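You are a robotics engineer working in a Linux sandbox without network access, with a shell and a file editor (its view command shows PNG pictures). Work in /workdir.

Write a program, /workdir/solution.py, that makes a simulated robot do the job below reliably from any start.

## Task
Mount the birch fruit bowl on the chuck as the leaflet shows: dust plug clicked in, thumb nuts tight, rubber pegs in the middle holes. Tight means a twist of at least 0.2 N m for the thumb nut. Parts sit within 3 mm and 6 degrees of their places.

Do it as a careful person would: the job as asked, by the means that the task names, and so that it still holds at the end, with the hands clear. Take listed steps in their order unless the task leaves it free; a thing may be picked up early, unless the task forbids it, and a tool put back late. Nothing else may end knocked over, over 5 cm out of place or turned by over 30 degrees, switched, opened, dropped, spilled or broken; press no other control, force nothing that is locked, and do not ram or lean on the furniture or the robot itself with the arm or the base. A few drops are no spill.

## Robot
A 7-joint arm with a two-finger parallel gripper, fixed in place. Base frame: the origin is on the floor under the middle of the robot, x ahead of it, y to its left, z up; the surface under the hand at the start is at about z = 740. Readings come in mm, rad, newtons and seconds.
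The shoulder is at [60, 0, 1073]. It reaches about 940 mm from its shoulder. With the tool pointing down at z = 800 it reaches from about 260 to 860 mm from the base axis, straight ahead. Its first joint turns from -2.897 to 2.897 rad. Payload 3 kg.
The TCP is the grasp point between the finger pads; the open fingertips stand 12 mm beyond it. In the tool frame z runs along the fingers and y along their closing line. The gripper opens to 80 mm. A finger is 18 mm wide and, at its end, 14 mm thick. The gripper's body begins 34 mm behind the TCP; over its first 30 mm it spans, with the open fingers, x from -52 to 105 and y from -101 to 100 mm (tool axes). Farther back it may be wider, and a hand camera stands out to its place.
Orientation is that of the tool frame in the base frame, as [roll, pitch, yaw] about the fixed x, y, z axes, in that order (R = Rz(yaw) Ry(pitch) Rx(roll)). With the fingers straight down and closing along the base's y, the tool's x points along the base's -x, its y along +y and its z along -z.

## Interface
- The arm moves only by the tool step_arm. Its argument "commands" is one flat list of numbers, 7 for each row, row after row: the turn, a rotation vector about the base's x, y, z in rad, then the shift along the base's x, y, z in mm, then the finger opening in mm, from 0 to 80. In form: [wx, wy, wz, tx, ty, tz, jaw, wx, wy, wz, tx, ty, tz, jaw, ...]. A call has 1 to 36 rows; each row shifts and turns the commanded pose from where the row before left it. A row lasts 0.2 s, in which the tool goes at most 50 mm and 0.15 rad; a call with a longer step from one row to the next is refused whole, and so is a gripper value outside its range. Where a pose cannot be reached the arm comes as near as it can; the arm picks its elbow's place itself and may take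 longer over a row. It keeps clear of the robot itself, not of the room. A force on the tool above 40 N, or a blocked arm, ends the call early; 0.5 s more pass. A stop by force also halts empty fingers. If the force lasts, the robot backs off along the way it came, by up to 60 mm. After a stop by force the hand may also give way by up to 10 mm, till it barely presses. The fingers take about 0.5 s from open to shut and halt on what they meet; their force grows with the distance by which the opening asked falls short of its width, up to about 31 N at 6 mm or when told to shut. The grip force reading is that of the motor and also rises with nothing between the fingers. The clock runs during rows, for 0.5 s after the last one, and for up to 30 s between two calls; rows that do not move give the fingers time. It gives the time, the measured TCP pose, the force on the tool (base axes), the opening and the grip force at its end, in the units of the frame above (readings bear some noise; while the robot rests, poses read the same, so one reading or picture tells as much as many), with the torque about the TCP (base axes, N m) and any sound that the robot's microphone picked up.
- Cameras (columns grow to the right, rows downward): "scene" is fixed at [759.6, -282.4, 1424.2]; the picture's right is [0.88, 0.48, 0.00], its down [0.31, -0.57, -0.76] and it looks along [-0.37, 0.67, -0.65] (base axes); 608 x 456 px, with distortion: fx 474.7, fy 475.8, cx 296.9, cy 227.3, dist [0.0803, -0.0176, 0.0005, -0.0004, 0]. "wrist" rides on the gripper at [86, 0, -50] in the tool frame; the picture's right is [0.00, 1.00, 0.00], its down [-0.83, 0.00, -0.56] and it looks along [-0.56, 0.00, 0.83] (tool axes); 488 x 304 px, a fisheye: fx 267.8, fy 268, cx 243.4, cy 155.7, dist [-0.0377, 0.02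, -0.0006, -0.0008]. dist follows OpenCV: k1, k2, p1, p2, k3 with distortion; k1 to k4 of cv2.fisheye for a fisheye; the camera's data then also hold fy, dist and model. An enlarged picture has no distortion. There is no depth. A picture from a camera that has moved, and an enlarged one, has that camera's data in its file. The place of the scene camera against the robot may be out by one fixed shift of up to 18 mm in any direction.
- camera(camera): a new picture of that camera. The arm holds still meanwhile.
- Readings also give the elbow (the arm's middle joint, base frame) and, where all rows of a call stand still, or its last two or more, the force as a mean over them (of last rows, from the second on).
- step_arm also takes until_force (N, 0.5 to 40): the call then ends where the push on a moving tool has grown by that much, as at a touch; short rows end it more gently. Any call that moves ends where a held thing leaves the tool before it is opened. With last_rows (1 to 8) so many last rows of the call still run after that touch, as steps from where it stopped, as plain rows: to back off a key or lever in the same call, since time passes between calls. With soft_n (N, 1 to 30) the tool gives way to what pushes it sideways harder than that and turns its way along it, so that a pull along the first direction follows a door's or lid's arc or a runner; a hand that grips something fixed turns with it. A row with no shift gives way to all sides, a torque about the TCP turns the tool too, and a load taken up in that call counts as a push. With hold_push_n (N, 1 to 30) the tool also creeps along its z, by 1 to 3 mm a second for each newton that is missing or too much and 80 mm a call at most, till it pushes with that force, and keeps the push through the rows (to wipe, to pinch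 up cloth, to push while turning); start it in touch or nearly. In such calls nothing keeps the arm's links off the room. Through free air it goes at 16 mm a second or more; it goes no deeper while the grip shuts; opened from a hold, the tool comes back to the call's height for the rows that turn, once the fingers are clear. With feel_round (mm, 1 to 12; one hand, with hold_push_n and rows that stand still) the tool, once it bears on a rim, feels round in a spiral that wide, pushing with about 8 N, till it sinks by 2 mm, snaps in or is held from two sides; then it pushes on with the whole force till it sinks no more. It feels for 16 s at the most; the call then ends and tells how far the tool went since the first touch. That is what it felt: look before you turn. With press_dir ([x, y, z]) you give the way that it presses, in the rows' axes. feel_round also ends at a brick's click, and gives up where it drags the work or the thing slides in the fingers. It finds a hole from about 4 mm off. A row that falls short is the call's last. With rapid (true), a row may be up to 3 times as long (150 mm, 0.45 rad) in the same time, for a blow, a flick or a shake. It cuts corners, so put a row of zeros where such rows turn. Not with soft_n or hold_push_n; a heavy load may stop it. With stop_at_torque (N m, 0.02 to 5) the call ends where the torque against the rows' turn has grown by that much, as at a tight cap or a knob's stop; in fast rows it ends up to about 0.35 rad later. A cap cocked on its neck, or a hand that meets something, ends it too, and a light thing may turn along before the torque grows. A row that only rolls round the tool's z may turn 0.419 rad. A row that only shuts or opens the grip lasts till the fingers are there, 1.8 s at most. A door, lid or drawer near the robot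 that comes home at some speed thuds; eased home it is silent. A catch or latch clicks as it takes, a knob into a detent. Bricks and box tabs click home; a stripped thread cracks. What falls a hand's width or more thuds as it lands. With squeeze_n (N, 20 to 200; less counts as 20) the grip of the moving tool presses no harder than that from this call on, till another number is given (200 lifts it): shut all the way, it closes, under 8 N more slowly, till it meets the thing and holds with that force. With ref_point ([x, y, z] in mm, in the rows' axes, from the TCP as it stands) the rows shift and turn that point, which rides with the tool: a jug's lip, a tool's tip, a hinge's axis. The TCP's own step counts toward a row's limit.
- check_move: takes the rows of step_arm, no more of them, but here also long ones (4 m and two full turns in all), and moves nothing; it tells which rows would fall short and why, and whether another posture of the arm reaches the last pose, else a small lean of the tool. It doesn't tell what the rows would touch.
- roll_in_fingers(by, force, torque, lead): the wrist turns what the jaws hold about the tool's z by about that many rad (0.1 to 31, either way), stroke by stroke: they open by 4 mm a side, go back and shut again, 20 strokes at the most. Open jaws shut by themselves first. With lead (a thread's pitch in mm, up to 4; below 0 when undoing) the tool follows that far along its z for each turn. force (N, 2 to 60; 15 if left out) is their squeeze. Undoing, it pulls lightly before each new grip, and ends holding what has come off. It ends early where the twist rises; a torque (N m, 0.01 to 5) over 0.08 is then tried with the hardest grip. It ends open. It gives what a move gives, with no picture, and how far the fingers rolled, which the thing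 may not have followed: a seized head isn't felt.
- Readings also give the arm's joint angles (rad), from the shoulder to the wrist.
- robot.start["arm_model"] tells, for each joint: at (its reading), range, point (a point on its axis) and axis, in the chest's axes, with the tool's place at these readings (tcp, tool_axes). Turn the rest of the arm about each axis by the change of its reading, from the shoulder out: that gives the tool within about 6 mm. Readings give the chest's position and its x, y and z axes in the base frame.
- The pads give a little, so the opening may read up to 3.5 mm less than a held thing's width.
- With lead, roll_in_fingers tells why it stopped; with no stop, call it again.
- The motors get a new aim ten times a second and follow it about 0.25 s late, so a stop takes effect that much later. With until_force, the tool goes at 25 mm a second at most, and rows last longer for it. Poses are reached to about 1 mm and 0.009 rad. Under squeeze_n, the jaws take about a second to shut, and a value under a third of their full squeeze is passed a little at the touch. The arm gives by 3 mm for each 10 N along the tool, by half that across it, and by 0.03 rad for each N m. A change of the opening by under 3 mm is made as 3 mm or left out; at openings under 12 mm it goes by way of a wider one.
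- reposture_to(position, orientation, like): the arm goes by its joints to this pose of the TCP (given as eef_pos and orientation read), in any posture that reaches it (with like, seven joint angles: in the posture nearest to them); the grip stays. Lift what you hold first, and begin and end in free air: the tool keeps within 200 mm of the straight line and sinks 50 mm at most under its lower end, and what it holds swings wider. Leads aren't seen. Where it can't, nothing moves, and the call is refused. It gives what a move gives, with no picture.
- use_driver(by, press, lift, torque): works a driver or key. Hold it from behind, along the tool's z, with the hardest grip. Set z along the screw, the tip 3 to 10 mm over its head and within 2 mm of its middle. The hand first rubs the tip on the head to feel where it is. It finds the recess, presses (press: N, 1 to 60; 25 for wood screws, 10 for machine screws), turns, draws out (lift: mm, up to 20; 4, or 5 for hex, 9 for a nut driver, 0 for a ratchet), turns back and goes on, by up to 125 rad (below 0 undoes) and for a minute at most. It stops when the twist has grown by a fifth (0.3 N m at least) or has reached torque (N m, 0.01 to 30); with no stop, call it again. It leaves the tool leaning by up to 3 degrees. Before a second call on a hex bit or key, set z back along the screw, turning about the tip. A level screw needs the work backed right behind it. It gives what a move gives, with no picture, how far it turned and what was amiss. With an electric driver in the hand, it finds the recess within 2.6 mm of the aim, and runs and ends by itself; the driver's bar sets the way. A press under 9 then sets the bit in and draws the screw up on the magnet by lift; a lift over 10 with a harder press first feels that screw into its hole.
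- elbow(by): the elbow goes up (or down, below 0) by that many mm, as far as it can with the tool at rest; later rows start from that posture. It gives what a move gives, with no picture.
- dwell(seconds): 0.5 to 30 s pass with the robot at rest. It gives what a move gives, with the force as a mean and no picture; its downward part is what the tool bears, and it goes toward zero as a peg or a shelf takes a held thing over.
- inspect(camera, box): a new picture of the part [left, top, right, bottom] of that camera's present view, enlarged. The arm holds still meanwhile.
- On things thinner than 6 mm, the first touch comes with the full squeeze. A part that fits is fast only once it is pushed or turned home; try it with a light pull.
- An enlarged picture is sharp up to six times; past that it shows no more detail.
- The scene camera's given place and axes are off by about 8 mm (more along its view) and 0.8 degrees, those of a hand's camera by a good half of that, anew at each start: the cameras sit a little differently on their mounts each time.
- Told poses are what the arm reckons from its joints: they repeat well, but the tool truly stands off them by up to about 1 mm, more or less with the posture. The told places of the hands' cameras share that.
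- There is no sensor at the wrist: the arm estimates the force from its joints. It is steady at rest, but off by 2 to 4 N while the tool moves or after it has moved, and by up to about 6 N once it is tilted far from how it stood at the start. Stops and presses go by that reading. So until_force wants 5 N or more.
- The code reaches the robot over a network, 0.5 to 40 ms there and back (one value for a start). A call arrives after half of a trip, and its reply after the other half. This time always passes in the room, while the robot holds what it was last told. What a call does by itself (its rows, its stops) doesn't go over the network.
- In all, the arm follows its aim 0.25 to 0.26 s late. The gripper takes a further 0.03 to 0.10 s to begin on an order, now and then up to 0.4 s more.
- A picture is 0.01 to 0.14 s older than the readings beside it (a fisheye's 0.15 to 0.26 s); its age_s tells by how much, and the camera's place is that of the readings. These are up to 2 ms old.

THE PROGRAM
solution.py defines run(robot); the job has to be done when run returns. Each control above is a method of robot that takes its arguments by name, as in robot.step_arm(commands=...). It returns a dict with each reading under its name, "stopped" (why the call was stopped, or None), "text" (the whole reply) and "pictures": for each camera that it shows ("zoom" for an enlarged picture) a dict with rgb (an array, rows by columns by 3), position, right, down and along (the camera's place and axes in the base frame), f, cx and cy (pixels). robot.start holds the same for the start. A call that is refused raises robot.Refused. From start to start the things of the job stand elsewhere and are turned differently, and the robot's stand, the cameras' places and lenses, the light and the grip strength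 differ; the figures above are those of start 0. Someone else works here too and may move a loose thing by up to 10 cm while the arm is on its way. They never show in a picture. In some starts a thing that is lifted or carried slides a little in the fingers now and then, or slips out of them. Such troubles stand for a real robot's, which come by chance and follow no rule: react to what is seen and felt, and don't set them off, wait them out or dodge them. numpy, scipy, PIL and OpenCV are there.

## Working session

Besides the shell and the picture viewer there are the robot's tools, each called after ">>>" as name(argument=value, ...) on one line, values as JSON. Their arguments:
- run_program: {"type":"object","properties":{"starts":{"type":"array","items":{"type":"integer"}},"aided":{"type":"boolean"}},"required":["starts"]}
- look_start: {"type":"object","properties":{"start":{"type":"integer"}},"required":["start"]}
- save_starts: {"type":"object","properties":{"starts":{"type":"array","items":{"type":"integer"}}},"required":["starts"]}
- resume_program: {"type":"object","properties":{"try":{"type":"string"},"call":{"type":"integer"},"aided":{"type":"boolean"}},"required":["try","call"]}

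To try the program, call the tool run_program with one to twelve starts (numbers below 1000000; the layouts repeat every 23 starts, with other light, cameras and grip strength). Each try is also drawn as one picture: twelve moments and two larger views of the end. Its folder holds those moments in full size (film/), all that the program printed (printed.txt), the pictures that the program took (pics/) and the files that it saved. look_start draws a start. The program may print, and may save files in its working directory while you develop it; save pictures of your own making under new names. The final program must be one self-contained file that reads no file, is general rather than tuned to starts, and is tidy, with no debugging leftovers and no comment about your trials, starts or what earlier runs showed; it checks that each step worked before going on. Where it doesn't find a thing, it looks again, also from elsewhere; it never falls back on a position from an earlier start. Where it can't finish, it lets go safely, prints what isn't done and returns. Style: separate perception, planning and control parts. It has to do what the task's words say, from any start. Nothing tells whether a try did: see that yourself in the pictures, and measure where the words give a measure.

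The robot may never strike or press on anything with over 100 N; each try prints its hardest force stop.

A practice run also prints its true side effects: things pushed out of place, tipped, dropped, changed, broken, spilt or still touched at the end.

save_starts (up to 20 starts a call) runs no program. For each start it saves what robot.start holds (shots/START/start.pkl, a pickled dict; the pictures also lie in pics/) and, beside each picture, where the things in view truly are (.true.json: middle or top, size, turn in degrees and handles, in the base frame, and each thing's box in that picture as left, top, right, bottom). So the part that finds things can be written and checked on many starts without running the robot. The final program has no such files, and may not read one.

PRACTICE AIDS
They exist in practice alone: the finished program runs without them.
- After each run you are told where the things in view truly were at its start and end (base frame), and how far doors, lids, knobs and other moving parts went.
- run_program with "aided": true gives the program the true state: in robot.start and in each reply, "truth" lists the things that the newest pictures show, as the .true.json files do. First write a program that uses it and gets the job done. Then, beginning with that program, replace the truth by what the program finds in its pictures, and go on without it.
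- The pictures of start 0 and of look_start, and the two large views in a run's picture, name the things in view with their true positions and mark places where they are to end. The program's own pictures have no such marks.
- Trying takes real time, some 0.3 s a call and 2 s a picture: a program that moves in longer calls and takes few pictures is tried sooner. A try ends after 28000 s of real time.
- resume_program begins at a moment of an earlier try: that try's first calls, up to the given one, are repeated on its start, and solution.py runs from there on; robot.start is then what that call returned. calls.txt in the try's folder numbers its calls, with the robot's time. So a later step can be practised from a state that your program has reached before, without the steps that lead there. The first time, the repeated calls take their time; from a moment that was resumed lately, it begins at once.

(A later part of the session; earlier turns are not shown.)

```bash
cd /workdir && cat src/00_head.py src/10_base.py src/40_parts.py src/48_bench.py
```

```text
"""Mounts the fruit bowl in the chuck's button jaws, in the order of the leaflet.

Lengths are in mm and angles in rad. Perception fits the outlines of the kit's
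parts to pictures from the hand camera, planning picks grasps and routes that
keep clear of what has been seen, and control carries them out and checks them.
"""

import collections
import copy
import dataclasses
import itertools

import cv2
import numpy as np
from scipy.spatial import ConvexHull, cKDTree
from scipy.spatial.transform import Rotation
# ============================================================================
# Geometry
# ============================================================================

UP = np.array([0.0, 0.0, 1.0])
FINGERS_DOWN = np.diag([-1.0, 1.0, -1.0])
QUARTERS = np.arange(4) * np.pi / 2
SHOULDER = np.array([60.0, 0.0, 1073.0])


def wrap(angle, period=2 * np.pi):
    return (angle + period / 2) % period - period / 2


def unit(vector):
    return vector / np.maximum(np.linalg.norm(vector, axis=-1, keepdims=True), 1e-9)


def turn(rotvec):
    return Rotation.from_rotvec(rotvec).as_matrix()


def polar(radius, angle, z=0.0):
    radius, angle, z = np.broadcast_arrays(radius, angle, z)
    return np.stack([radius * np.cos(angle), radius * np.sin(angle), z], axis=-1).astype(float)


def lattice(xs, ys=None):
    """A level grid of points, indexed by row (y) and column (x)."""
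    return np.stack(np.broadcast_arrays(xs[None], (xs if ys is None else ys)[:, None], 0.0), axis=-1)


def bearing(vector):
    return float(np.arctan2(vector[1], vector[0]))


def angle_about(axis, start, end):
    return np.arctan2(np.sum(np.cross(start, end) * axis, axis=-1), np.sum(start * end, axis=-1))


def apart(a, b):
    """Level distance between points."""
    return np.linalg.norm((np.asarray(a) - np.asarray(b))[..., :2], axis=-1)


class Pose:
    """A rigid placement: position p in mm and rotation matrix R."""

    def __init__(self, p=(0.0, 0.0, 0.0), R=np.eye(3)):
        self.p, self.R = np.array(p, float), np.array(R, float)

    @classmethod
    def level(cls, p, yaw=0.0):
        return cls(p, turn(UP * yaw))

    @classmethod
    def tool(cls, p, heading, pitch=0.0):
        """Fingers down, the camera looking along heading; pitch tips its view downward."""
        return cls(p, turn(UP * heading) @ turn([0.0, pitch, 0.0]) @ FINGERS_DOWN)

    def __matmul__(self, other):
        return Pose(self.p + self.R @ other.p, self.R @ other.R)

    def __call__(self, points):
        return np.asarray(points, float) @ self.R.T + self.p

    def inverse(self):
        return Pose(-self.R.T @ self.p, self.R.T)

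    def moved(self, shift, rotvec=(0.0, 0.0, 0.0)):
        """Shifted, and turned about its own origin, both in the outer axes."""
        return Pose(self.p + shift, turn(rotvec) @ self.R)

    def raised(self, height):
        return Pose(self.p + UP * height, self.R)

    def turn_to(self, other):
        return Rotation.from_matrix(other.R @ self.R.T).as_rotvec()

    @property
    def yaw(self):
        return bearing(self.R[:, 0])

    @property
    def heading(self):
        return wrap(bearing(self.R[:, 1]) - np.pi / 2)

    @property
    def lean(self):
        return float(np.arccos(np.clip(self.R[2, 2], -1.0, 1.0)))


def ring(radius, z, centre=(0.0, 0.0), count=48):
    return polar(radius, np.arange(count) * 2 * np.pi / count, z) + [centre[0], centre[1], 0.0]


def lathe(*profile, count=48):
    return np.concatenate([ring(radius, z, count=count) for radius, z in profile])


def box(xs, ys, zs):
    return np.array(list(itertools.product(xs, ys, zs)), float)


def grown(points, margin):
    """Corners whose hull holds the points with a margin (one value, or one for each axis)."""
    return (np.reshape(points, (-1, 1, 3)) + box(*[(-1, 1)] * 3) * margin).reshape(-1, 3)


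class Solid:
    """The convex hull of some points."""

    def __init__(self, points):
        hull = ConvexHull(points)
        self.corners, self.faces = hull.points[hull.vertices], hull.points[hull.simplices]
        self.planes = np.unique(hull.equations.round(3), axis=0)

    def distance(self, points):
        """How far the points are outside, at least; below 0 inside."""
        return (points @ self.planes[:, :3].T + self.planes[:, 3]).max(axis=-1)

    def skin(self, spacing=4.0):
        """Points all over the surface."""
        points = []
        for face in self.faces:
            count = int(np.linalg.norm(np.ptp(face, axis=0)) / spacing) + 1
            i, j = np.triu_indices(count + 1)
            points.append(np.column_stack([i, j - i, count - j]) / count @ face)
        points = np.concatenate(points)
        return points[np.unique((points / spacing).round(), axis=0, return_index=True)[1]]


def drum(radius, bottom, top, centre=(0.0, 0.0)):
    return Solid(lathe((radius, bottom), (radius, top), count=16) + [centre[0], centre[1], 0.0])

# ============================================================================
# Perception: the kit (z = 0 where a part rests; on the chuck, at the jaws' top)
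# ============================================================================

BRIGHT, DARK = (0.33, 0.34, 0.33), (-0.5, -0.4, -0.1)
RED, YELLOW = (1.0, -0.7, -0.3), (0.7, 0.3, -1.0)
WOOD = ((0.35, 0.9), 0.25)

LEAFLET_HEIGHT, LEAFLET_BORDER = 310.0, 35.0
JAW_HEIGHT, BORE_TOP = 82.0, -4.0
STUD_RADIUS, STUD_TOP, DOWEL_RADIUS = 38.0, 23.0, 81.3
PLATE_TOP, PLATE_RADIUS, PEG_RING = 8.0, 126.6, 103.9
PLUG_TOP, PLUG_SNAP = 25.6, 6.4
NUT_THREAD = 6.0
RACK_HEIGHT, RACK_BORDER = 15.0, (15.0, 28.0)
LUG = np.array([64.8, 0.0, 21.0])
LUG_SOLID = box((55.4, 74.2), (-11.0, 11.0), (PLATE_TOP, LUG[2]))
PLATE_HOLES = np.vstack([[STUD_RADIUS, 0, 0], [DOWEL_RADIUS, 0, 0],
                         *(polar([88.8, PEG_RING, 118.0], side * np.pi / 8) for side in (-1, 1))])
JAWS = [Pose.level((0, 0, 0), angle) for angle in QUARTERS]


def sector(z, count=40, inner=21.0, outer=PLATE_RADIUS, inset=1.0):
    """The edge of a quarter of a ring, as of a jaw plate."""
    def arc(radius, count):
        half = np.pi / 4 - np.arcsin(inset / radius)
        return polar(radius, np.linspace(-half, half, count), z)
    return np.vstack([arc(outer, count), arc(inner, int(count * inner / outer) + 2)[::-1]])


CHUCK = Shape(DARK, [jaw(box((20.15, 88.15), (-11.95, 11.95), (BORE_TOP, 0))) for jaw in JAWS],
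              span=(-0.01, 1.0), spacing=1.5)
PLUG = Shape(RED, [lathe((10.0, 0), (10.0, 8.4)),
                   lathe((13.25, 8.4), (14.1, 9.2), (14.1, 24.4), (13.75, 25.2), (12.95, PLUG_TOP))], spacing=0.7)
NUT = Shape(YELLOW, [lathe((8.0, 0), (8.0, 14.1)),
                     lathe((12.8, 14.1), (12.8, 24.1), (12.1, 24.8), (10.8, 25.4))],
            rims=[(ring(3.2, 25.4), -1), (ring(3.2, 0.0)[::-1], -1)], spacing=0.7)
PEG = Shape(DARK, [lathe((8.55, 0), (8.55, 13.1), (6.45, 18.65), (5.85, 19.25))], spacing=0.5)
BOWL = Shape(YELLOW, [lathe((94.0, 0), (94.4, 5), (94.1, 10), (92.3, 17), (88.4, 25), (82.3, 33), (72.7, 40), (53.4, 46), count=96),
                      lathe((25, 45), (25, 64))], spacing=2.5)
PLATE = Shape(BRIGHT, shine=0.4, rims=[
    (sector(PLATE_TOP), 1), *((ring(3.1, PLATE_TOP, hole, 24), -1) for hole in PLATE_HOLES),
    *((sector(PLATE_TOP, 30, groove - 0.7, groove + 0.7, 4.7), -1) for groove in (96.5, 111.1))])

CHUCK_BULK = [drum(60.0, -JAW_HEIGHT, BORE_TOP)] + [solid for jaw in JAWS for solid in (
    Solid(jaw(box((20, 88), (-12, 12), (-22, 0)))),
    drum(3.0, 0.0, STUD_TOP, jaw([STUD_RADIUS, 0, 0])), drum(3.0, 0.0, PLATE_TOP, jaw([DOWEL_RADIUS, 0, 0])))]


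@dataclasses.dataclass(eq=False)
class Kind:
    """A kind of part: how it looks, how it is held and where it goes."""

    name: str
    shape: Shape
    colour: object          # marks its colour in a plan view
    radius: float
    waist: float            # the height of its middle, as seen from above
    bulk: list              # convex solids that hold it
    pinch: tuple            # the point between the pads
    floor: float            # the fingertips stay above this height
    width: float            # between the pads
    seats: list             # its poses on the chuck
    mouth: float            # it may first touch this far above its seat
    proud: float = 0.0      # it rests this far above its seat till it is pressed or screwed home
    stands_on: float = 0.0  # the height of its holder
    proof: float = 0.5      # the share of its edges that has to be seen
    leans: tuple = (0.0, np.pi / 2, np.pi)  # the ways in which it can come to rest

    def __post_init__(self):
        self.skin = np.concatenate([solid.skin() for solid in self.bulk])
        self.body = np.concatenate(self.shape.solids or [solid.corners for solid in self.bulk])
        self.middle = np.array([self.pinch[0], 0.0, self.waist])


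PLUGS = Kind(
    "dust plug", PLUG, lambda plan: plan.tint((-0.5, 0.22), 0.35), radius=14.1, waist=15.0,
    bulk=[drum(10.0, 0.0, 8.4), drum(14.1, 8.4, PLUG_TOP)], pinch=(0, 0, 20.0), floor=12.0, width=27.0,
    seats=[Pose((0, 0, 11.0 - PLUG_TOP))], mouth=10.6, proud=PLUG_SNAP)
PLATES = Kind(
    "jaw plate", PLATE, None, radius=60.0, waist=PLATE_TOP,
    bulk=[Solid(np.vstack([sector(0.0, 8), sector(PLATE_TOP, 8)])), Solid(LUG_SOLID)],
    pinch=(LUG[0], 0, 16.0), floor=10.0, width=20.5, seats=JAWS, mouth=STUD_TOP, leans=(0.0, 0.2))
NUTS = Kind(
    "thumb nut", NUT, lambda plan: plan.tint((0.45, 1.0), 0.58), radius=12.8, waist=15.0,
    bulk=[drum(8.0, 0.0, 14.1), drum(12.8, 14.1, 25.4)], pinch=(0, 0, 20.5), floor=11.0, width=24.7,
    seats=[Pose(jaw([STUD_RADIUS, 0, PLATE_TOP])) for jaw in JAWS], mouth=STUD_TOP - PLATE_TOP, proud=NUT_THREAD)
PEGS = Kind(
    "rubber peg", PEG, lambda plan: 0.5 * plan.black() - 0.2 * plan.tint(*WOOD), radius=8.5, waist=9.0,
    bulk=[drum(4.0, -8.0, 0.0), drum(8.55, 0.0, 19.25)], pinch=(0, 0, 9.0), floor=3.0, width=16.0,
    seats=[Pose(polar(PEG_RING, angle, PLATE_TOP)) for angle in np.arange(1, 16, 2) * np.pi / 8],
    mouth=8.0, stands_on=RACK_HEIGHT, proof=0.7)
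BOWLS = Kind(
    "fruit bowl", BOWL, lambda plan: plan.tint(*WOOD), radius=94.0, waist=15.0,
    bulk=[Solid(lathe((94, 0), (92, 17), (82, 33), (72, 41), (54, 48), (25, 51), count=24)), drum(25.0, 50.0, 65.0)],
    pinch=(0, 0, 60.0), floor=54.0, width=50.0, seats=[Pose((0, 0, PLATE_TOP))], mouth=19.25, leans=(0.0, 0.15))
KINDS = (PLUGS, PLATES, NUTS, PEGS, BOWLS)


def fingers(opening):
    """The corners of the fingers' convex pieces, in the tool frame."""
    inner = opening / 2
    return [piece * [1, side, 1] for side in (-1, 1) for piece in (
        box((-9, 9), (inner, inner + 14), (-12, 12)),
        np.vstack([box((-10, 10), (inner + 3, inner + 16), (-8,)), box((-11, 11), (inner + 3, inner + 34), (-34,))]))]

# ============================================================================
# Perception: the map of the bench
# ============================================================================

@dataclasses.dataclass(eq=False)
class Part:
    kind: Kind
    pose: Pose
    rested: bool = False    # it has been set aside, at a handy place

    @property
    def spot(self):
        return self.pose(self.kind.pinch)

    @property
    def middle(self):
        return self.pose(self.kind.middle)

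    @property
    def bottom(self):
        return self.pose(self.kind.body)[:, 2].min()

    @property
    def upright(self):
        return self.pose.lean < 0.08

    @property
    def tipped(self):
        return 0.08 <= self.pose.lean < np.pi - 0.08

    def corners(self):
        return [self.pose(solid.corners) for solid in self.kind.bulk]

    def fit(self, view, spread, reach, blockers=(), pivot=None):
        own = [self.pose(LUG_SOLID)] if self.kind is PLATES else []
        return fit_shape(view, self.kind.shape, self.pose, spread, reach, [*blockers, *own], pivot or Pose(self.middle))


class Bench:
    """Where the chuck, the fixed things and the parts are, as last seen."""

    def __init__(self, chuck, leaflet):
        self.chuck, self.table = chuck, chuck.p[2] - JAW_HEIGHT
        self.loose, self.mounted = [], []
        self.fixtures, self.fixed_skin = [], np.zeros((0, 3))
        self.footprints = []    # where there is known to be a table
        self.shunned = []       # tool poses at which something has gone wrong
        for solid in CHUCK_BULK:
            self.add_fixture(chuck(solid.corners))
        if leaflet is not None:
            self.add_fixture(grown(leaflet, 3.0))

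    def add_fixture(self, corners):
        self.fixtures.append(corners)
        self.fixed_skin = np.vstack([self.fixed_skin, Solid(corners).skin()])
        self.footprints.append(corners[corners[:, 2] < self.table + 5])

    def add_rack(self):
        """Enters the block in which the pegs stand."""
        pegs = [peg.pose.p[:2] for peg in self.loose if peg.kind is PEGS and peg.upright]
        if len(pegs) >= 4:
            centre, sides, angle = cv2.minAreaRect(np.float32(pegs))
            x, y = np.divide(sides, 2) + np.take(RACK_BORDER, np.argsort(sides))
            self.add_fixture(Pose.level([*centre, self.table], np.radians(angle))(box((-x, x), (-y, y), (0, RACK_HEIGHT))))

    def others(self, part):
        return [other for other in self.loose + self.mounted if other is not part]

    def remove(self, *gone):
        self.loose, self.mounted = ([part for part in parts if part not in gone] for parts in (self.loose, self.mounted))

    def skin(self, without=None):
        """Points all over everything that stands on the bench."""
        return np.vstack([self.fixed_skin, *(part.pose(part.kind.skin) for part in self.others(without))])

    def blockers(self, height, without=None):
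        """What of the known things rises above this height, and so can hide things there."""
        solids = self.fixtures + [corners for part in self.others(without) for corners in part.corners()]
        return [np.maximum(corners, [-np.inf, -np.inf, height]) for corners in solids if corners[:, 2].max() > height + 3]

    def ground(self, start, direction, without=None):
        """The first point of a sinking line that meets the table, a fixture or the top of a plate."""
        line = start + np.linspace(0.0, (self.table - start[2]) / direction[2], 200)[:, None] * direction
        plates = [part.pose(PLATES.skin) for part in self.others(without) if part.kind is PLATES]
        skin = np.vstack([self.fixed_skin, *plates])
        tree = cKDTree(skin)
        hits = line[tree.query(line, distance_upper_bound=3.0)[0] < 3.0]
        height = skin[tree.query_ball_point(hits[0], 4.0), 2].max() if len(hits) else self.table
        return start + direction * (height - start[2]) / direction[2]

    def free_seats(self, kind):
        """Where parts of this kind are yet to be set down on the chuck, the farthest from the arm first."""
        seats = [Part(kind, self.chuck @ seat.raised(kind.proud)) for seat in kind.seats]
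        return [seat.pose for seat in sorted(seats, key=lambda seat: -apart(seat.spot, SHOULDER))
                if all(apart(seat.spot, part.spot) > 10 for part in self.mounted if part.kind is kind)]

    def outstanding(self):
        """The kinds of part that are not all mounted, in the leaflet's order."""
        return [kind for kind in KINDS if self.free_seats(kind)]

    def missing(self, kind):
        return len(kind.seats) - sum(part.kind is kind for part in self.loose + self.mounted)

    def without(self, *parts):
        """The bench as it would be with these parts gone."""
        future = copy.copy(self)
        future.remove(*parts)
        return future

    def dressed(self, part, seats):
        """The bench as it will be with this part gone from its place, and ones like it at the seats."""
        future = self.without(part)
        future.mounted += [Part(part.kind, seat) for seat in seats]
        return future

    def guesses(self, view, kind):
        """The places at which the picture may show a part of this kind, on the table or on top of the chuck."""
        find = plate_guesses if kind is PLATES else round_guesses
        levels = ((self.table + kind.stands_on, BENCH_RADIUS), (self.chuck.p[2] + PLATE_TOP, PLATE_RADIUS + kind.radius))
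        return [Part(kind, pose) for height, radius in levels
                for pose in find(view, kind, height, self.blockers(height + kind.waist), about=self.chuck.p, radius=radius)]

    def is_new(self, part):
        """Whether a part stands where none of its kind is known."""
        return all(np.linalg.norm(part.middle - other.middle) > 1.3 * part.kind.radius
                   for other in self.others(part) if other.kind is part.kind)

    def enter(self, part):
        self.loose.append(part)
        self.footprints.extend(part.corners())

    def lies(self, view, part):
        """The ways in which a part that shows at this place in the picture can rest on what is under it."""
        kind, ray = part.kind, unit(part.middle - view.camera.p)
        for lean in kind.leans:
            for direction in np.arange(12 if 0 < lean < np.pi else 1) * np.pi / 6:
                pose = Pose(R=turn(polar(lean, direction)) @ turn(UP * part.pose.yaw)) @ Pose(-kind.middle)
                lift = -UP * Part(kind, pose).bottom
                if direction == 0:
                    middle = self.ground(view.camera.p - lift, ray, part) + lift
                yield Part(kind, pose.moved(middle))

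    def sight(self, view, part, any_lie=True):
        """Fits a loose part anew, as it stands or however else it may lie. True if it is seen."""
        kind, blockers = part.kind, self.blockers(part.middle[2], part)

        def merit(guess):
            tilt, swing = 0.15 * guess.tipped, 0.15 if guess.tipped or kind is PLATES else 0.0
            fit = guess.fit(view, [9.0, 9.0, kind.radius / 30 + 10 * tilt, tilt, tilt, swing], 9.0, blockers)
            return (fit.support - 0.1 * (not guess.upright)) * (fit.shown > 0.25), fit.pose

        support, pose = merit(part)
        if support < 0.8 and any_lie:
            guesses = self.lies(view, Part(kind, pose) if support > 0.3 else part)
            support, pose = max([(support, pose), *map(merit, guesses)], key=lambda found: found[0])
        if support >= kind.proof:
            part.pose = pose
        return support >= kind.proof

    def sight_seat(self, view, part, blockers):
        """The move that takes a part's seat from where the map has it to where this picture shows it.

        It is judged from the plates on the chuck, or else from the jaws. The
        plates have some play, so for a nut or peg only its own plate counts.
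        """
        plates = sorted((plate for plate in self.mounted if plate.kind is PLATES), key=lambda plate: apart(plate.spot, part.spot))
        rims = [((self.chuck.inverse() @ plate.pose)(rim), sign)
                for plate in plates[:1 if part.kind in (NUTS, PEGS) else 4] for rim, sign in PLATE.rims]
        shape = Shape(BRIGHT, rims=rims, shine=PLATE.shine) if plates else CHUCK
        blockers = [*blockers, *self.blockers(self.chuck.p[2] + (PLATE_TOP if plates else 0.0))]
        fit = fit_shape(view, shape, self.chuck, [1.5, 1.5, 1.0, 0, 0, 0.008], 3.0, blockers, Pose(part.spot))
        return fit.pose @ self.chuck.inverse() if fit.support > 0.5 and fit.shown > 0.08 else Pose()

    def sight_placed(self, view, part):
        """How a part that has been left on the chuck stands against it, perhaps high or tilted; None if it isn't seen."""
        error = self.sight_seat(view, part, [grown(corners, (0.5, 0.5, 2.0)) for corners in part.corners()])
        view = view.placed(error.inverse() @ view.camera)
        blockers, tilt = self.blockers(part.middle[2], part), 0.6 / part.kind.radius
        guesses = [Part(part.kind, part.pose.raised(height)) for height in (0.0, 5.0, -5.0)]
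        fits = [guess.fit(view, [0.6, 0.6, 4.0, tilt, tilt, 0.005], 3.0, blockers, guess.pose) for guess in guesses]
        fit = max(fits, key=lambda fit: fit.support)
        return fit.pose if fit.support > 0.45 and fit.shown > 0.3 else None


def sight_held(view, part, tool):
    """The pose of a part between the fingers, where it may have slid or swivelled; None if it isn't seen."""
    grip = Pose(part.spot, tool.R)

    def fit(sideways, along, swivel, spread, reach):
        pose = grip @ Pose((sideways, 0.0, along), turn([0.0, swivel, 0.0])) @ grip.inverse() @ part.pose
        return Part(part.kind, pose).fit(view, spread, reach, pivot=grip)

    best = fit(0.0, 0.0, 0.0, [1.0, 0.5, 1.0, 0.003, 0.005, 0.02], 2.5)
    rivals = [fit(0.0, 0.0, 0.0, [3.0, 0.5, 3.0, 0.01, 0.1, 0.03], 6.0)]
    if best.support < 0.8:
        starts = itertools.product((-2.0, 0.0, 2.0), (-1.5, 1.0, 3.5), np.linspace(-0.1, 0.1, 5))
        rivals += [fit(*start, [1.5, 0.7, 1.5, 0.005, 0.03, 0.02], 1.5) for start in starts]
    rival = max(rivals, key=lambda fit: fit.support)
    best = rival if rival.support > best.support + 0.05 else best
    return best.pose if best.support > 0.4 else None
```

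```bash
cd /workdir && cat src/50_plan.py src/60_arm.py
```

```text
# ============================================================================
# Planning
# ============================================================================

UPPER_ARM, FOREARM, FOREARM_CRANK = 326.6, 392.8, 0.212
ARM_FOLDED, ARM_STRETCHED = 175.0, 711.0    # range of the wrist's distance from the shoulder
WRIST_BACK, WRIST_ASIDE = 207.0, 88.0       # the wrist's place against the TCP
WRIST_MIDDLE, WRIST_SWING = 0.785, 2.8      # range of wrist_angle
EASY_REACH = 500.0
PITCHES = (0.0, 0.15, -0.15, 0.3, -0.3, -0.4, 0.45, -0.5, 0.55, 0.65, 0.75, 0.85)
PITCH_COST, LEAN_COST = 25.0, 300.0
TAKE_SLACK, LEAVE_SLACK = 16.0, 9.0         # opening beyond a part's width
HOVER = 55.0
CROSSING_HEIGHT = 75.0                      # over the table, for the hand and its load
HAND_BODY = [Solid(grown(corners, (5.0, 5.0, 3.0))) for corners in (
    box((-32, 32), (-102, 102), (-100, -34)), box((-52, 0), (-22, 22), (-100, -34)),
    box((32, 105), (-18, 18), (-100, -34)), lathe((65, -280), (65, -100), count=8))]

Spare = collections.namedtuple("Spare", "length swing bend")
Transfer = collections.namedtuple("Transfer", "cost hand held way_out landing")


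def hand_solids(opening):
    return HAND_BODY + [Solid(grown(piece, (1.5, 1.5, 0.0))) for piece in fingers(opening)]


def load_solids(kind, held):
    """A part as solids in the tool frame."""
    return [Solid(held(solid.corners)) for solid in kind.bulk]


def backed(hand, distance):
    return hand @ Pose((0.0, 0.0, -distance))


def wrist_angle(pose):
    """The tool's heading against its bearing from the shoulder, on the branch that the wrist can reach."""
    return wrap(pose.heading - bearing(pose.p - SHOULDER) - WRIST_MIDDLE) + WRIST_MIDDLE


def reach(poses):
    """What the arm, with its elbow up, has to spare at the worst of these tool poses.

    That is mm of reach, rad to the end of the wrist's swing, and rad to where
    the wrist is straight and may flip over.
    """
    axes = np.array([pose.R for pose in poses])
    along = axes[..., 2]
    flange = np.array([pose.p for pose in poses]) - WRIST_BACK * along - SHOULDER
    wrist = flange - WRIST_ASIDE * unit(flange * [1, 1, 0])
    for _ in range(3):
        stretch, outward = np.linalg.norm(wrist, axis=1), unit(wrist * [1, 1, 0])
        bend = np.arccos(np.clip((FOREARM ** 2 + stretch ** 2 - UPPER_ARM ** 2) / (2 * FOREARM * stretch), -1, 1))
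        slope = (np.arcsin(wrist[:, 2] / stretch) - bend - FOREARM_CRANK)[:, None]
        forearm = outward * np.cos(slope) + UP * np.sin(slope)
        hinge = unit(np.cross(forearm, along))
        hinge *= np.sign(np.cross(outward, hinge)[:, 2:])
        wrist = flange - WRIST_ASIDE * np.cross(along, hinge)
    swing = abs(wrap(angle_about(along, axes[..., 1], hinge) - WRIST_MIDDLE))
    return Spare(np.min([ARM_STRETCHED - stretch, 0.3 * (stretch - ARM_FOLDED)]),
                 WRIST_SWING - swing.max(), angle_about(np.cross(UP, outward), forearm, along).min())


def between(start, goal, step, angle_step=0.14):
    """Poses along the straight line to the goal; the wrist turns the way round that its range allows."""
    swing = wrist_angle(goal) - wrist_angle(start) + wrap(bearing(goal.p - SHOULDER) - bearing(start.p - SHOULDER))
    tip = Rotation.from_matrix(turn(-UP * swing) @ goal.R @ start.R.T).as_rotvec()
    count = int(max(1, np.ceil(np.linalg.norm(goal.p - start.p) / step), np.ceil((abs(swing) + np.linalg.norm(tip)) / angle_step)))
    return [Pose(start.p + (goal.p - start.p) * t, turn(UP * swing * t) @ turn(tip * t) @ start.R)
            for t in np.arange(1, count + 1) / count]


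def trace(path, *steps):
    return [pose for start, goal in zip(path, path[1:]) for pose in between(start, goal, *steps)]


class Room:
    """The free space over the bench."""

    FAR = 25.0

    def __init__(self, bench, without=None):
        self.points, self.table, self.shunned = bench.skin(without), bench.table, bench.shunned

    def gap(self, solids, pose):
        """The least distance, up to FAR, from the solids at this pose to anything on the bench, or to its top."""
        corners = pose(np.concatenate([solid.corners for solid in solids]))
        points = (self.within(self.points, corners) - pose.p) @ pose.R
        gaps = [solid.distance(self.within(points, solid.corners)).min(initial=self.FAR) for solid in solids]
        return min(*gaps, corners[:, 2].min() - self.table)

    def within(self, points, corners):
        for axis in (2, 1, 0):
            along = points[:, axis]
            points = points[(along > corners[:, axis].min() - self.FAR) & (along < corners[:, axis].max() + self.FAR)]
        return points

    def passable(self, solids, poses, margin=0.0):
        return reach(poses).length > -2.0 and all(self.gap(solids, pose) > margin for pose in poses)


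def plan_route(room, solids, start, goal):
    """Poses that lead up, across and down to the goal, no higher than is needed; None if there are none."""
    lowest = max(start.p[2], goal.p[2])
    if apart(start.p, goal.p) > 60.0:
        hang = max(pose.p[2] - pose(solid.corners)[:, 2].min() for solid in solids for pose in (start, goal))
        lowest = max(lowest, room.table + CROSSING_HEIGHT + hang)
    for margin, height, pull in itertools.product((18.0, 3.0), lowest + np.arange(0.0, 330.0, 20.0), (0.0, 1.0)):
        first, last = (pose.raised(height - pose.p[2]) for pose in (start, goal))
        across = [first, *between(first, last, 20.0)]
        middle = across[len(across) // 2]
        outward = (middle.p - SHOULDER) * [1, 1, 0]
        middle = middle.moved(pull * (EASY_REACH * unit(outward) - outward))
        if room.passable(solids, trace([first, middle, last], 20.0), margin):
            return [first, middle, last, goal] if room.passable(solids, between(last, goal, 20.0)) else None
    return None


def plan_way_out(room, solids, hand):
    """Poses that bring a gripped part to where it can rise freely, or None."""
    shifts = [np.zeros(3), *(polar(distance, angle) for distance in (25, 50, 80, 120) for angle in np.arange(12) * np.pi / 6)]
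    for shift, rise in itertools.product(shifts, (12.0, 22.0, 6.0, 30.0)):
        way = [hand.raised(rise), hand.raised(rise).moved(shift)]
        if room.passable(solids, trace([*way, way[1].raised(110.0)], 12.0), 3.0):
            return way
    return None


def hand_on(part, heading, pitch):
    """The tool pose that pinches a part near the fingertips, which stay clear of its foot and of what it lies on."""
    hand, tips = backed(Pose.tool(part.spot, heading, pitch), 6.0), box((-9, 9), (0,), (12,))
    hand = hand.moved(part.pose.R[:, 2] * max(0.0, part.kind.floor - (part.pose.inverse() @ hand)(tips)[:, 2].min()))
    return hand.raised(max(0.0, part.bottom + 2.5 - hand(tips)[:, 2].min()))


def grips(part, pitch):
    """Tool poses that take a part, each with the part's pose in the tool frame and a cost.

    A plate may be taken askew: the closing fingers swing it into line.
    """
    if part.kind is PLATES:
        return [(hand_on(part, heading + skew, pitch), hand_on(part, heading, pitch).inverse() @ part.pose, 90.0 * abs(skew))
                for heading in part.pose.yaw + QUARTERS for skew in (0.0, 0.35, -0.35)]
    headings = bearing(part.pose.R[:, 2]) + QUARTERS[::2] if part.tipped else np.arange(24) * np.pi / 12
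    return [(hand, hand.inverse() @ part.pose, 0.0) for hand in (hand_on(part, heading, pitch) for heading in headings)]


def awkwardness(room, solids, hand):
    """How unfit a tool pose is for taking or leaving a part; infinite if the hand can't get there and away."""
    approach = [*(backed(hand, distance) for distance in np.linspace(0.0, HOVER, 4)),
                *(backed(hand, HOVER).raised(height) for height in (30.0, 70.0))]
    spare = reach(approach)
    if spare.length < 0 or spare.swing < -0.7 or spare.bend < -1.25 or not room.passable(solids, approach):
        return np.inf
    shortfalls = (15.0 - room.gap(HAND_BODY, hand), 8.0 - room.gap(solids[len(HAND_BODY):], hand.raised(6.0)),
                  0.5 * (15.0 - spare.length), 30.0 * (0.25 - spare.swing), 15.0 * (0.25 - spare.bend))
    mishaps = sum(apart(bad.p, hand.p) < 50 and np.linalg.norm(bad.turn_to(hand)) < 0.3 for bad in room.shunned)
    return np.maximum(shortfalls, 0.0).sum() + abs(wrist_angle(hand) - 0.3) + 20.0 * mishaps


def seat_landings(bench, part):
    """For a given hold on the part, the tool poses that leave it in a free seat, each after its cost."""
    seats = bench.free_seats(part.kind) if part.upright or part.kind is PEGS else []
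    spins = [0.0] if part.kind is PLATES else np.arange(16) * np.pi / 8

    def landings(held):
        for (rank, seat), spin in itertools.product(enumerate(seats), spins):
            hand = seat @ Pose.level((0, 0, 0), spin) @ held.inverse()
            yield 12.0 * rank / len(seats) + 60.0 * max(0.0, np.pi - hand.lean - 0.9), hand

    return landings


def table_landings(bench, part):
    """The same for free places on the table. A toppled part is left as near to upright as it can be; a peg is laid down."""
    kind, spots = part.kind, rest_spots(bench, part)
    wanted = np.pi / 2 if kind is PEGS else 0.0

    def landings(held):
        poses = {pitch: Part(kind, Pose.tool((0, 0, 0), 0.0, pitch) @ held) for pitch in PITCHES}
        costs = {pitch: LEAN_COST * abs(left.pose.lean - wanted) for pitch, left in poses.items()}
        for pitch in sorted(PITCHES, key=costs.get)[:4]:
            foot = np.r_[poses[pitch].spot[:2], poses[pitch].bottom]
            for (rank, spot), heading in itertools.product(enumerate(spots), np.arange(16) * np.pi / 8):
                yield costs[pitch] + 3.0 * rank, Pose.tool(spot - turn(UP * heading) @ foot, heading, pitch)

    return landings


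def rest_spots(bench, part):
    """Free places on the table from which a part is easily taken again, the best first."""
    known = Solid(grown(np.concatenate(bench.footprints), (0, 0, 100.0)))
    spots = lattice(np.arange(-BENCH_RADIUS, BENCH_RADIUS, 15.0)).reshape(-1, 3) + bench.chuck.p - UP * JAW_HEIGHT
    size = apart(part.kind.body, part.kind.pinch).max()
    spots = spots[(known.distance(spots) < -0.5 * size - 6.0) & (apart(spots, bench.chuck.p) > PLATE_RADIUS + 90)]
    free = cKDTree(bench.skin(part)[:, :2]).query(spots[:, :2])[0] - size
    costs = (0.15 * apart(spots, part.spot) + 0.4 * np.maximum(abs(apart(spots, SHOULDER) - EASY_REACH) - 150, 0)
             - np.minimum(free, 40.0 if part.upright else 90.0) - 0.3 * np.minimum(apart(spots, bench.chuck.p), 260.0))
    chosen = []
    for index in np.argsort(costs):
        if free[index] > 6.0 and len(chosen) < 4 and all(apart(spots[index], other) > 40 for other in chosen):
            chosen.append(spots[index])
    return chosen


def plan_landing(room, kind, landings):
    """The handiest of these landings, as its cost and its tool pose."""
    solids, least, best = hand_solids(kind.width + LEAVE_SLACK), np.inf, None
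    for cost, hand in landings:
        if cost < least and (cost := cost + awkwardness(room, solids, hand)) < least:
            least, best = cost, hand
    return least, best


def plan_transfer(bench, part, destination, tool):
    """The handiest way to take a part and leave it, by seat_landings or table_landings; None if there is none.

    Grips like the tool's present pose are preferred.
    """
    kind, room, landings = part.kind, Room(bench, part), destination(bench, part)
    taking, holding = hand_solids(kind.width + TAKE_SLACK), hand_solids(kind.width)
    best = Transfer(np.inf, None, None, None, None)
    for pitch in PITCHES:
        if PITCH_COST * abs(pitch) >= best.cost:
            break
        options = [(cost + PITCH_COST * abs(pitch) + awkwardness(room, taking, hand) + np.linalg.norm(tool.turn_to(hand)) ** 0.5,
                    hand, held) for hand, held, cost in grips(part, pitch)]
        extra = None
        for cost, hand, held in sorted(options, key=lambda option: option[0])[:6]:
            if cost >= best.cost:
                break
            if extra is None or kind is PLATES or part.tipped:
                extra, landing = plan_landing(room, kind, landings(held))
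            way_out = cost + extra < best.cost and plan_way_out(room, holding + load_solids(kind, held), hand)
            if way_out:
                best = Transfer(cost + extra, hand, held, way_out, landing)
    return best if best.hand else None


def parts_in_the_way(bench, part, seat, tool):
    """The loose parts that would be much harder to take once this part and the others of its kind are on the chuck."""
    def cost(bench, other):
        plan = plan_transfer(bench, other, table_landings, tool)
        return plan.cost if plan else np.inf

    def future(other):
        return bench.dressed(part, [seat] if other.kind is part.kind else bench.free_seats(part.kind))

    return [other for other in bench.loose if other is not part and not other.rested
            and apart(other.spot, bench.chuck.p) < PLATE_RADIUS + 130 and cost(future(other), other) >= cost(bench, other) + 20.0]


def plan_clearing(bench, part, tool):
    """What to set aside to get at a part: itself if it can be taken, else a neighbour or a plate that has no nut yet."""
    if plan_transfer(bench, part, table_landings, tool):
        return None if part.rested else part
    nuts = [nut.spot for nut in bench.mounted if nut.kind is NUTS]
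    bare = [plate for plate in bench.mounted if plate.kind is PLATES and all(apart(nut, plate.spot) > 40 for nut in nuts)]
    near = [other for other in bench.loose + bare if other.kind is not PEGS and not other.rested
            and 0 < apart(other.spot, part.spot) < 170]
    near.sort(key=lambda other: apart(other.spot, part.spot))
    if not plan_transfer(bench.without(*near), part, table_landings, tool):
        return None
    return next((other for other in near if plan_transfer(bench, other, table_landings, tool)), None)


def plan_next(bench, kind, tool):
    """The part to move next to get this kind onto the chuck, or None, and where to: seat_landings or table_landings."""
    for bowl in bench.mounted:
        if bowl.kind is BOWLS:
            return bowl, table_landings
    parts = sorted((part for part in bench.loose if part.kind is kind),
                   key=lambda part: -apart(part.spot, SHOULDER) if kind is PEGS else apart(part.spot, bench.chuck.p))
    for part in parts:
        direct = plan_transfer(bench, part, seat_landings, tool)
        if direct is None or direct.cost > 30.0 and not part.rested:
            aside = kind is not PEGS and plan_transfer(bench, part, table_landings, tool)
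            if aside and (direct is None or aside.cost < direct.cost - 20.0):
                return part, table_landings
        if direct:
            for other in parts_in_the_way(bench, part, direct.landing @ direct.held, tool) if kind is PLATES else []:
                if other := plan_clearing(bench, other, tool):
                    return other, table_landings
            return part, seat_landings
    # A toppled peg goes in only with the hand tilted far over, which not every seat allows: another peg makes room.
    for other in sorted(bench.mounted, key=lambda other: apart(other.spot, SHOULDER)):
        if other.kind is kind is PEGS and plan_transfer(bench.without(other), parts[0], seat_landings, tool):
            return other, seat_landings
    return plan_clearing(bench, parts[0], tool), table_landings


def aimed_at(lens, point, heading, distance, pitch):
    """The tool pose that has the point in the middle of the hand camera's picture."""
    pose = Pose.tool((0, 0, 0), heading, pitch)
    return Pose(point - (pose @ lens)([0.0, 0.0, distance]), pose.R)


def plan_station(lens, point, height, side=0.0):
    """A tool pose from which the hand camera looks down on a point from this height."""
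    heading = bearing(point - SHOULDER) + side
    poses = [aimed_at(lens, point, heading, height / np.cos(0.59 - pitch), pitch) for pitch in (0.3, 0.45, 0.15, 0.0, -0.15)]
    return max(poses, key=lambda pose: min(reach([pose]).length, 10.0))


def plan_vantages(room, lens, point, distance):
    """Tool poses on several sides of a point from which the hand camera has a clear, slanting view of it."""
    ahead, vantages = bearing(point - SHOULDER), []

    def suits(pose):
        line_of_sight = Solid(grown([(pose @ lens).p, point + UP * 5.0], 3.0))
        return min(reach([pose])) > 0 and room.passable(hand_solids(80.0), [pose], 15.0) and room.gap([line_of_sight], Pose()) > 0

    for side in (0.0, 1.3, -1.1, 2.6):
        poses = (aimed_at(lens, point, ahead + side, distance, pitch) for pitch in (0.0, 0.2, -0.2, 0.4))
        vantages += itertools.islice(filter(suits, poses), 1)
    return vantages
# ============================================================================
# Control: the arm, its gripper and its cameras
# ============================================================================

WRIST_PLAY = 0.013


class Arm:
    """Moves the tool by measured poses and keeps the latest readings."""

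    def __init__(self, robot):
        self.robot = robot
        self.reading = robot.start
        self.opening = 80.0
        self.mount = Pose()
        self.at_rest = True
        self.asked = self.pose
        self.first_view = View(robot.camera(camera="wrist")["pictures"]["wrist"])
        self.told_lens = self.pose.inverse() @ self.first_view.camera

    @property
    def pose(self):
        return Pose(self.reading["eef_pos"], Rotation.from_euler("xyz", self.reading["orientation"]).as_matrix())

    @property
    def width(self):
        return self.reading["width"]

    @property
    def heard(self):
        return "heard:" in self.reading["text"]

    def run(self, steps, openings=None, **options):
        """Runs rows of (turn, shift). Returns why they ended early, or None."""
        rows = np.column_stack([steps, openings or [self.opening] * len(steps)]).tolist()
        for first in range(0, len(rows), 36):
            self.reading = self.robot.step_arm(commands=sum(rows[first:first + 36], []), **options)
            self.at_rest = not np.any(rows[-1][:6])
            if "out of reach" in self.reading["text"]:
                return "out of reach"
            if self.reading["stopped"]:
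                return self.reading["stopped"]
        return None

    def move(self, *goals, step=40.0, rest=2, **options):
        """Goes through the poses on straight lines, `step` mm a row."""
        poses = [self.pose]
        if np.linalg.norm(poses[0].turn_to(self.asked)) < WRIST_PLAY:
            poses = [Pose(poses[0].p, self.asked.R)]
        for goal in goals:
            poses += between(poses[-1], goal, step)
        self.asked = poses[-1]
        steps = [np.r_[a.turn_to(b), b.p - a.p] for a, b in zip(poses, poses[1:])]
        return self.run(steps + [np.zeros(6)] * rest, **options)

    def spin(self, angle, step, sink=0.0, **options):
        """Turns about the vertical, after one row for the fingers."""
        count = int(np.ceil(abs(angle) / step))
        self.asked = self.asked.moved(np.zeros(3), UP * angle)
        return self.run([np.zeros(6)] + [np.r_[UP * angle, -UP * sink] / count] * count, **options)

    def raise_elbow(self):
        """Brings the elbow back up where turning the hand has swung it aside."""
        if abs(self.reading["joint angles"][2]) > 0.45:
            self.reading, self.at_rest = self.robot.elbow(by=150), False

    def wait(self, rows=2, **options):
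        return self.run([np.zeros(6)] * rows, **options)

    def grip(self, *openings):
        """Takes the fingers through these openings, one after the other."""
        self.opening = openings[-1]
        self.wait(len(openings) + 1, openings=[*openings, self.opening])

    def look(self, points=None):
        """A picture from the hand, enlarged to hold the points if any are given."""
        if not self.at_rest:
            self.wait(1)
        if points is None:
            picture = self.robot.camera(camera="wrist")["pictures"]["wrist"]
        else:
            picture = self.robot.inspect(camera="wrist", box=self.box_round(points))["pictures"]["zoom"]
        view = View(picture, [self.pose(grown(piece, 1.2)) for piece in fingers(self.width)])
        return view.placed(Pose(self.pose(self.told_lens.p), view.camera.R) @ self.mount)

    def look_at(self, *parts, margin=20.0):
        return self.look(grown(np.concatenate([corners for part in parts for corners in part.corners()]), margin))

    def box_round(self, points):
        view = self.first_view.placed(self.pose @ self.lens)
        pixels, size = view.project(points), np.array(view.rgb.shape[1::-1])
        low, high = np.clip(pixels.min(axis=0), 0, size), np.clip(pixels.max(axis=0), 0, size)
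        half = np.maximum(high - low, 60) / 2
        middle = np.clip((low + high) / 2, half, size - half)
        return [int(round(v)) for v in (*(middle - half), *(middle + half))]

    @property
    def lens(self):
        """The hand camera's pose in the tool frame."""
        return self.told_lens @ self.mount
```

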